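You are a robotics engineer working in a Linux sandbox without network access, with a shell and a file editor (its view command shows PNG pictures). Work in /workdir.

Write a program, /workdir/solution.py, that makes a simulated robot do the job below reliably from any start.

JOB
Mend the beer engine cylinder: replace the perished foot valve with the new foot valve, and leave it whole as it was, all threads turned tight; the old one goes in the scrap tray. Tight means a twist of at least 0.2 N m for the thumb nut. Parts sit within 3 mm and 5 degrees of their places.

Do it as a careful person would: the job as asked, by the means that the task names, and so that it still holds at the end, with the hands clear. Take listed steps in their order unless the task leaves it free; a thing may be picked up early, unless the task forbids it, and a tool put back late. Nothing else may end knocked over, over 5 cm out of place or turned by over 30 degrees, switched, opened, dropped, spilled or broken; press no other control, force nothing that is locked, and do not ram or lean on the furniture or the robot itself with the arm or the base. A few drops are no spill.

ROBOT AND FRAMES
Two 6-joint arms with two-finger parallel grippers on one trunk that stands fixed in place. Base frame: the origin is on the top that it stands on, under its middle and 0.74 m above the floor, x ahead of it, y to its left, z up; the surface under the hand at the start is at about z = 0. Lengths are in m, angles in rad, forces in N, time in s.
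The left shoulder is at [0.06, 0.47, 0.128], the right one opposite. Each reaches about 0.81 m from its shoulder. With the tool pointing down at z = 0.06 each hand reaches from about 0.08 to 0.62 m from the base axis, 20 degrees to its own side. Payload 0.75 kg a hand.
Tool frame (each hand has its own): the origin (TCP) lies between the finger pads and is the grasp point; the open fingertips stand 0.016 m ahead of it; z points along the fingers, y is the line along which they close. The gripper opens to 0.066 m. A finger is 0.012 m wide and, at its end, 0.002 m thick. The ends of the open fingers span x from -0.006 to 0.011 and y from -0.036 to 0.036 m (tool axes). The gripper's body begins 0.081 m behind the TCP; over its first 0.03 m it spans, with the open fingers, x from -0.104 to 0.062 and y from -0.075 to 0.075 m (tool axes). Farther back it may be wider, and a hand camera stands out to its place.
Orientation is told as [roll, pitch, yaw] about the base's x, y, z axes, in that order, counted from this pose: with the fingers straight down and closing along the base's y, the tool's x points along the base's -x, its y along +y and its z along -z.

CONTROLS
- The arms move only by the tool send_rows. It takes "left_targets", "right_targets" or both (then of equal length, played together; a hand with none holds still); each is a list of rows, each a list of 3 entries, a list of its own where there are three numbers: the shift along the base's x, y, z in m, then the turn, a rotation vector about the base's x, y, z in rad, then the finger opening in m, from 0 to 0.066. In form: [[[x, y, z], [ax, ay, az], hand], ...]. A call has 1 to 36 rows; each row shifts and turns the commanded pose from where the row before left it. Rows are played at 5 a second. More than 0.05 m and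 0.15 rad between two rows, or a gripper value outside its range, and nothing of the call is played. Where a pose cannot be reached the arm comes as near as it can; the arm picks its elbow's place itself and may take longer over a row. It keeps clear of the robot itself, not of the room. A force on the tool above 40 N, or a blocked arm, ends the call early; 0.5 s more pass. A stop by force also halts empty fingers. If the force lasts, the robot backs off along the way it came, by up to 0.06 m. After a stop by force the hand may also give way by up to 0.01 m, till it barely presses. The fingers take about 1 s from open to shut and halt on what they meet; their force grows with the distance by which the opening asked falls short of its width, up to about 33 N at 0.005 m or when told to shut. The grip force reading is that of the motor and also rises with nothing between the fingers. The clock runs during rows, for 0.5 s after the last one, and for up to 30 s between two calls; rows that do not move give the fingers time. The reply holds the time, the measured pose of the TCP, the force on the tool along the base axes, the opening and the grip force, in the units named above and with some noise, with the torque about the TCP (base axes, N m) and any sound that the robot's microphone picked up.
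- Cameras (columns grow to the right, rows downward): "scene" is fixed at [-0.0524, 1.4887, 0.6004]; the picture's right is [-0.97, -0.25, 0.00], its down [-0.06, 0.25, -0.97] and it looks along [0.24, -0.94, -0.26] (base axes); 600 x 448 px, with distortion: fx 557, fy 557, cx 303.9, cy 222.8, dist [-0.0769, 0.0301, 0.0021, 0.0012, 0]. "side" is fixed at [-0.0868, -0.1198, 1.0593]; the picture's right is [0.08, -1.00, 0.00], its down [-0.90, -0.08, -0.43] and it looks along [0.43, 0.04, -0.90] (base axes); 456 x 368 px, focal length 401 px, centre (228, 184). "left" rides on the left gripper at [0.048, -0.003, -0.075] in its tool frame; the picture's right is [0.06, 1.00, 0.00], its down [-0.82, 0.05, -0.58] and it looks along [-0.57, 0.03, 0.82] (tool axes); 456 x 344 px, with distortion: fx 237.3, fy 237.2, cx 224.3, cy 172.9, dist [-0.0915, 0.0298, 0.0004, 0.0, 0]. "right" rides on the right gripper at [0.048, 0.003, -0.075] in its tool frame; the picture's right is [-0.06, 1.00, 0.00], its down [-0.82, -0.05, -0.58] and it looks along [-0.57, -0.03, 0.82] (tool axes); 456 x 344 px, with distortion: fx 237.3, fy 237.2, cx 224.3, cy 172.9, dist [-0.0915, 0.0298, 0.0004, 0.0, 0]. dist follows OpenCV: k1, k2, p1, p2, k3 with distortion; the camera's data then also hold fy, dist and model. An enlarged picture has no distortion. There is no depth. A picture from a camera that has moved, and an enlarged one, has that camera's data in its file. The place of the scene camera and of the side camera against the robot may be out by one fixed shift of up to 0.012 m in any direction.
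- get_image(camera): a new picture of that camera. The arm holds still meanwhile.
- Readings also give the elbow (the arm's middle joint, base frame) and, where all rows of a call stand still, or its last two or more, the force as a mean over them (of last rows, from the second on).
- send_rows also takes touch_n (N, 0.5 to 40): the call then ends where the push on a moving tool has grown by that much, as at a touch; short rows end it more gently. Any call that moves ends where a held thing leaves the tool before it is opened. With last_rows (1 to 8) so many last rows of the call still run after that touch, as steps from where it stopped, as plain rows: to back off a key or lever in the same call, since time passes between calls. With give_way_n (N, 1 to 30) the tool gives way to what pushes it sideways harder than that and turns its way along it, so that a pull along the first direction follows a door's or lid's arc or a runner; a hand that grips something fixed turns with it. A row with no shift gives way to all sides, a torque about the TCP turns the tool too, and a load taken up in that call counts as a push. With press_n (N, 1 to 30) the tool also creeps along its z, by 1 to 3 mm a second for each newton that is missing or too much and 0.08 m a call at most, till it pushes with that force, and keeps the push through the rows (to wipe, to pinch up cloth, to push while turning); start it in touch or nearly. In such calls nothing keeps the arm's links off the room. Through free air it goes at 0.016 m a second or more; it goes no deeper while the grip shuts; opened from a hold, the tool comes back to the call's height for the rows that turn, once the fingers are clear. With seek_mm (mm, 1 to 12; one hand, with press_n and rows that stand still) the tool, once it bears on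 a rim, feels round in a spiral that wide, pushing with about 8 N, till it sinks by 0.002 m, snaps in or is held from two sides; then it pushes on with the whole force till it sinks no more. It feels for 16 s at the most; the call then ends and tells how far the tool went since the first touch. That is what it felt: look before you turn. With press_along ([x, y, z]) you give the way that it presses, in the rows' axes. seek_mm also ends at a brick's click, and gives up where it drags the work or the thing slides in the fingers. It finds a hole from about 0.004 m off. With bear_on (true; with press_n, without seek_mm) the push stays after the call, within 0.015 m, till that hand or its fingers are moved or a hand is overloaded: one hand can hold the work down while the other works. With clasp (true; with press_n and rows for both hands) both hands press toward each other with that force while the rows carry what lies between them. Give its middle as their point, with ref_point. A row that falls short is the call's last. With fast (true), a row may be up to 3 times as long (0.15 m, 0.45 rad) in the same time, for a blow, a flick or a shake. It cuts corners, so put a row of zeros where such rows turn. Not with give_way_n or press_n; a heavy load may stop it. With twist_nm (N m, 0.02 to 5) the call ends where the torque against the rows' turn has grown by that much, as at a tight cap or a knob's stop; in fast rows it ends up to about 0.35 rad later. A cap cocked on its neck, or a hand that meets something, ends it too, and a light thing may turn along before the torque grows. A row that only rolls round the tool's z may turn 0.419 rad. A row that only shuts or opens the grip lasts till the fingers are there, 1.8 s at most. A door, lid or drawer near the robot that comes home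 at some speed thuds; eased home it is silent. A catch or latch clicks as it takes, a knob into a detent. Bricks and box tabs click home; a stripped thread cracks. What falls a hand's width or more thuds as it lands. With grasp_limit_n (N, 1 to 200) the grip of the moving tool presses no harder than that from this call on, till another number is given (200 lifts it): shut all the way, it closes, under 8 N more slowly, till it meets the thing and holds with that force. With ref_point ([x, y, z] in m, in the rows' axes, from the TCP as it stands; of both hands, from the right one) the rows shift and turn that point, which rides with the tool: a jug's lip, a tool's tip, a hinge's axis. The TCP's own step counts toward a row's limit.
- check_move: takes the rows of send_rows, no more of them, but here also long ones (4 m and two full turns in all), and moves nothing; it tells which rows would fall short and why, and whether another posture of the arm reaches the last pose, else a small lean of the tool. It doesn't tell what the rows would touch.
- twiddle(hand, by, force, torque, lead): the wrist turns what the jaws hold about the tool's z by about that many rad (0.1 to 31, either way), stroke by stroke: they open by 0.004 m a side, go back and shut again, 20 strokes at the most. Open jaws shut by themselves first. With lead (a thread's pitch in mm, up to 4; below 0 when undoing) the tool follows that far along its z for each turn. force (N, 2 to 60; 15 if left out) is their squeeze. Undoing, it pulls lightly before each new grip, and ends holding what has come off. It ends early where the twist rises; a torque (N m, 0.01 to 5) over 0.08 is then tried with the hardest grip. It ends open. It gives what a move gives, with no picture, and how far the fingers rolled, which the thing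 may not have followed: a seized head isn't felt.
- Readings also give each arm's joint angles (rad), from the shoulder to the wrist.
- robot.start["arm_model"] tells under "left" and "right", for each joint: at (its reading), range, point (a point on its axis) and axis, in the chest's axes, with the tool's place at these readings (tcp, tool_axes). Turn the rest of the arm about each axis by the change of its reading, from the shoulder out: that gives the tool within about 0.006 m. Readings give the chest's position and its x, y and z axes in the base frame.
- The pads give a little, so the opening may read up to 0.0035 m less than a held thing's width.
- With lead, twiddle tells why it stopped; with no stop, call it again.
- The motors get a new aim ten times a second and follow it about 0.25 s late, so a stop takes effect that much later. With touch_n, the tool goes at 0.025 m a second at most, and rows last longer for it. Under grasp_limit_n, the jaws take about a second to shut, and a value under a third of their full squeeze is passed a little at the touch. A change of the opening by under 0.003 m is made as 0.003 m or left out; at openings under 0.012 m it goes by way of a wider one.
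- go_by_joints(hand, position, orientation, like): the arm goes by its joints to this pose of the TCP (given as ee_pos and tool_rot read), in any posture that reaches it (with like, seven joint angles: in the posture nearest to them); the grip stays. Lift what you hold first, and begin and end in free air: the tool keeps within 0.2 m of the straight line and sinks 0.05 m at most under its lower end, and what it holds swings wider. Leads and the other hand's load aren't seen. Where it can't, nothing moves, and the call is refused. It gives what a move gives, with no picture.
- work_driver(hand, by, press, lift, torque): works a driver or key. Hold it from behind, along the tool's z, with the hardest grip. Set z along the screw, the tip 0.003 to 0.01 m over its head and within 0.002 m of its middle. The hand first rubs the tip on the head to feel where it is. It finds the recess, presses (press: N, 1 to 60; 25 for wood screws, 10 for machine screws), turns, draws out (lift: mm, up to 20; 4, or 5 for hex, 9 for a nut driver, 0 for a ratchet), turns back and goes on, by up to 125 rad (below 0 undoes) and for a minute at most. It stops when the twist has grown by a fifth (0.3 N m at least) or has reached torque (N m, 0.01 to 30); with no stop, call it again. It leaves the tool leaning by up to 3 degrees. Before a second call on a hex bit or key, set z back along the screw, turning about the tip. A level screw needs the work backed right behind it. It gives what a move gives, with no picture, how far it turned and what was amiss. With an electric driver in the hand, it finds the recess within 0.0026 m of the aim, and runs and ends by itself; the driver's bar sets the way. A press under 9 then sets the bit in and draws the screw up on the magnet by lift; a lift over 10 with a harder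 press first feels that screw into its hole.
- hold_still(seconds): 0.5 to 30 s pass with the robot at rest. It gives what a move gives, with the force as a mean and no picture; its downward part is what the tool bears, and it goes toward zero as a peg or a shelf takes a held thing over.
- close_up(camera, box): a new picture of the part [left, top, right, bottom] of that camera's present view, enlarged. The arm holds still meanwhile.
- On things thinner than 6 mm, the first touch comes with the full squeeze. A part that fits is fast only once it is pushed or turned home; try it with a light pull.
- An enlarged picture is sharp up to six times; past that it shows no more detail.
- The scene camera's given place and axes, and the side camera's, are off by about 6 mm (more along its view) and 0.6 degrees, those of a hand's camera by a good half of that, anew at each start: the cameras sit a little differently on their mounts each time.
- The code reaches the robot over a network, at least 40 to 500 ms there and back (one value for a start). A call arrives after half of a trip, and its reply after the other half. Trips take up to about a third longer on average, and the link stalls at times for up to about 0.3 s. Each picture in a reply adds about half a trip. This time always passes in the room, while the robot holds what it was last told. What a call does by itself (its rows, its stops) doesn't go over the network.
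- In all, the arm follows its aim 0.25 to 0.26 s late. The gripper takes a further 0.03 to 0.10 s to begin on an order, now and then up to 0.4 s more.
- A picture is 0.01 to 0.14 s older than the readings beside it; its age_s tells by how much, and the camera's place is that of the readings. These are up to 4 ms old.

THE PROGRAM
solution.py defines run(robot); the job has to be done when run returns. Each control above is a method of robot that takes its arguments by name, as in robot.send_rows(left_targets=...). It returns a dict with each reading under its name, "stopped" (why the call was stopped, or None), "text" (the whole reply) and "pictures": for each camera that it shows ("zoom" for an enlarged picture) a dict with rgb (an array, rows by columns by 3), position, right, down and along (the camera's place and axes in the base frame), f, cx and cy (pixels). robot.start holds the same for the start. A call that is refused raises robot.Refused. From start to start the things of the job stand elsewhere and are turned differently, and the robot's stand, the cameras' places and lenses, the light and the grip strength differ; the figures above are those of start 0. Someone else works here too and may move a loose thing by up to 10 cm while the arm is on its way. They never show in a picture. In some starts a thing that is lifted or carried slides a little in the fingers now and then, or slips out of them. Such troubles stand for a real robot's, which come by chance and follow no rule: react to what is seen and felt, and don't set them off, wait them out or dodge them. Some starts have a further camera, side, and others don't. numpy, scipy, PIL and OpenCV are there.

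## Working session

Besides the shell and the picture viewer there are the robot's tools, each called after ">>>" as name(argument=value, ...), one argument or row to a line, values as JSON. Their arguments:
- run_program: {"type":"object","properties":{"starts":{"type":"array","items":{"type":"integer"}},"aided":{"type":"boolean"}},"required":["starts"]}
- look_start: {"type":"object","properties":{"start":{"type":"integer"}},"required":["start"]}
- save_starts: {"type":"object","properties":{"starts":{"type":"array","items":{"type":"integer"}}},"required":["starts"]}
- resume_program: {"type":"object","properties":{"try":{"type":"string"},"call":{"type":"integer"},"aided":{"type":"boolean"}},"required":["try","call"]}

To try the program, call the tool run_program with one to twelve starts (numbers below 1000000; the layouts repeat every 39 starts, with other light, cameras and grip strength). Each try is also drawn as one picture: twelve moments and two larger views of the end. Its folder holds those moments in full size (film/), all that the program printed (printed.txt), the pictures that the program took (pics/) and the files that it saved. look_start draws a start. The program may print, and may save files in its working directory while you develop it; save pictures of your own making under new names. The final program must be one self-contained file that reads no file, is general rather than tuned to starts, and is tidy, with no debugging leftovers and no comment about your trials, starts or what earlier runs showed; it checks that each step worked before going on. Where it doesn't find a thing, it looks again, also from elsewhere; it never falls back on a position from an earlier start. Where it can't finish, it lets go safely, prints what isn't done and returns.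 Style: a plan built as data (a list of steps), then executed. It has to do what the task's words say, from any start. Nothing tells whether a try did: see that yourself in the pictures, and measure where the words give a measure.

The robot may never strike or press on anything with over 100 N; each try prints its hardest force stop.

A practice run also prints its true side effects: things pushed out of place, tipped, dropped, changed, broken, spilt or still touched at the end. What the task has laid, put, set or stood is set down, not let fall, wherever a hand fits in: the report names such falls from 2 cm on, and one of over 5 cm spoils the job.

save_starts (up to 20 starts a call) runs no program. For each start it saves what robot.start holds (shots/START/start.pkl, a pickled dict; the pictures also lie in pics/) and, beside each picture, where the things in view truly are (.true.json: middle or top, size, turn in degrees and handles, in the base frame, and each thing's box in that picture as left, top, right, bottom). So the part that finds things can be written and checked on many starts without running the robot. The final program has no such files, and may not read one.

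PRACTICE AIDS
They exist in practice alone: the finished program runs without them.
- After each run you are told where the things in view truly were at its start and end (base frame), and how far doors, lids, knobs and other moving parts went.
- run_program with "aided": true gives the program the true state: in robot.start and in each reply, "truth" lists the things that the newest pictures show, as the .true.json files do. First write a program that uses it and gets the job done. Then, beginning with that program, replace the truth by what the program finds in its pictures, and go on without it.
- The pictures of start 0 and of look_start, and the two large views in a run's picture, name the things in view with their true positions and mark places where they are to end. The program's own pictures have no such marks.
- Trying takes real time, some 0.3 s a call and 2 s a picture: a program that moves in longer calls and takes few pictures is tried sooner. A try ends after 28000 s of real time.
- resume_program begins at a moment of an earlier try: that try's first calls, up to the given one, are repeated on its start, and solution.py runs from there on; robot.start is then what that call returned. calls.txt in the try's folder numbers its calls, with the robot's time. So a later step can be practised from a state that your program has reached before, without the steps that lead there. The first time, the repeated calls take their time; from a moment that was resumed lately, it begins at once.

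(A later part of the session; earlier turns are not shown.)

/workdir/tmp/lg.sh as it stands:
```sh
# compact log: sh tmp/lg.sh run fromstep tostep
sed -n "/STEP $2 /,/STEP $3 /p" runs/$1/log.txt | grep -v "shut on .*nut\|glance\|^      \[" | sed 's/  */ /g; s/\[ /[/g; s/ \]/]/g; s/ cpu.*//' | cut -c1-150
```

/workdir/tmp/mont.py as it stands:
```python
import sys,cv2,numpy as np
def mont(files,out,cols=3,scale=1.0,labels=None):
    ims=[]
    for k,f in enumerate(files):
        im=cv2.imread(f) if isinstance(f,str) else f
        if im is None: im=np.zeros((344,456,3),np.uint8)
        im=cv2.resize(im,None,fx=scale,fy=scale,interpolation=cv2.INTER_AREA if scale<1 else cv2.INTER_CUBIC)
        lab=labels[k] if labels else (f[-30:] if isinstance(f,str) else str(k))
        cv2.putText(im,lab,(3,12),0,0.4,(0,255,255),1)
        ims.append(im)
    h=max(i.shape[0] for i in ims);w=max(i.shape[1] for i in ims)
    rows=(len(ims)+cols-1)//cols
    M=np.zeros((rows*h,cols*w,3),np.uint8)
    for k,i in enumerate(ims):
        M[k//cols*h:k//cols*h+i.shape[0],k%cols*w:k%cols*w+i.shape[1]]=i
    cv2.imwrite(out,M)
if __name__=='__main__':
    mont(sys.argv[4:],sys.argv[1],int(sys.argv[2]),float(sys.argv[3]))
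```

```bash
cd /workdir && sh tmp/lg.sh 026_start1 0 99 | sed -n '6,24p'; cd runs/026_start1; python3 ../../tmp/mont.py ../../tmp/m.png 3 0.9 $(ls *tray.jpg *rack.jpg *valve.jpg | sort | head -6)
```

```text
 [005_sight] share 0.73 n 690 d [0.5 0.9 0.3] [0.2 0.1 -0.] 
 [006_leaflet] share 0.96 n 77 d [-10.4 -17.3 0.] [0. -0. -8.6] at [313.4 -55.5 0.] tilt 0.0 yaw -0.6
 [007_tray] share 0.34 n 82 d [2.3 5.1 -0.] [-0. 0. -0.8] at [232.8 -142.6 -0.] tilt 0.0 yaw 89.2
 [008_tray] share 0.31 n 51 d [3.6 -8.7 0.] [0. 0. 2.2] at [201.2 -182.9 0.] tilt 0.0 yaw 47.2
 [009_tray] share 0.34 n 84 d [29.3 -19. 0.] [0. 0. -0.7] at [233. -133.6 0.] tilt 0.0 yaw 89.3
 [010_new_valve] share 0.65 n 153 d [2.4 -1.2 -2.3] [-0.8 2.1 -3.2] at [131.9 129.2 20.7] tilt 120.2 yaw 59.2
 [012_tray] share 0.54 n 186 d [28.2 -17. 0.] [0. 0. -1.6] at [130. -165.7 0.] tilt 0.0 yaw 58.4
 [013_tray] share 0.62 n 206 d [-23. -7.3 0.] [0. 0. -1.3] at [129.4 -166.6 0.] tilt 0.0 yaw 58.7
 [018_fingers] share 0.96 n 169 d [-0.4 0.3 -0.9] [0.1 -0. 0.4] 
STEP 1 stand the new valve upright t=51 call 29
 [019_rack] share 0.60 n 234 d [1.7 0.3 -0.] [-0. -0. 0.1] at [154.4 200.3 -0.] tilt 0.0 yaw 0.1
 [020_rack] share 0.56 n 87 d [-19.6 8.4 -0.] [-0. -0. 0.1] at [21.3 36.5 -0.] tilt 0.0 yaw 0.1
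 [021_rack] share 0.41 n 106 d [-1.8 -22.5 0.] [0. -0. 0.] at [21.2 45.6 0.] tilt 0.0 yaw 0.0
 choose room 0.02 yaw 56.0 lean [15.1 -10.2] at [122.6 115.4 22.8]
 [023_new_valve] share 0.65 n 304 d [-0.3 -1. 2.3] [0.2 -1.3 0.3] at [131.6 128.1 23.1] tilt 121.0 yaw 54.6
 grip at t=71 off [-0.4 0.4 -0.6] [-0. 0.6 0.1] F [0.1, -0.1, 0.5] Tz 0.0 o 46.1 q5 1.89
 shut on new valve: 21.7
TROUBLE the fingers did not get the new valve t 72.2 call 43 at [122.6 115. 24.5] ['stand_up:1496', 'take:1448', 'shut:1157']
 [024_rack] share 0.65 n 228 d [-0.8 1.5 -0.] [-0. -0. 0.2] at [154.9 200.4 -0.] tilt 0.0 yaw 0.2
```

View /workdir/tmp/m.png

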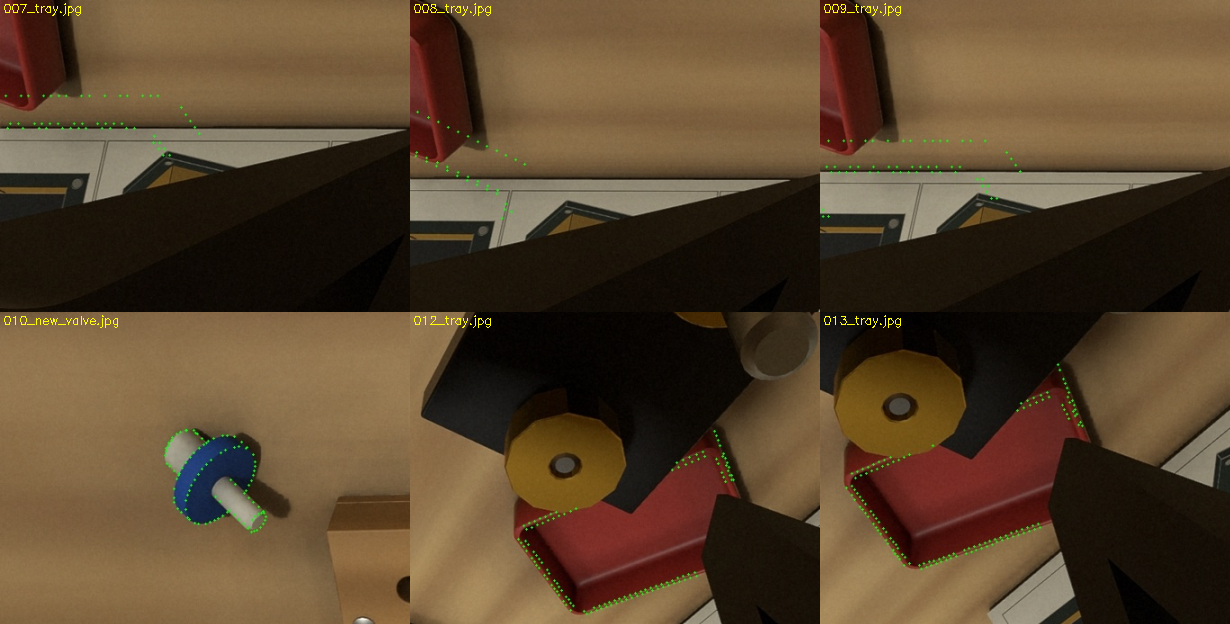

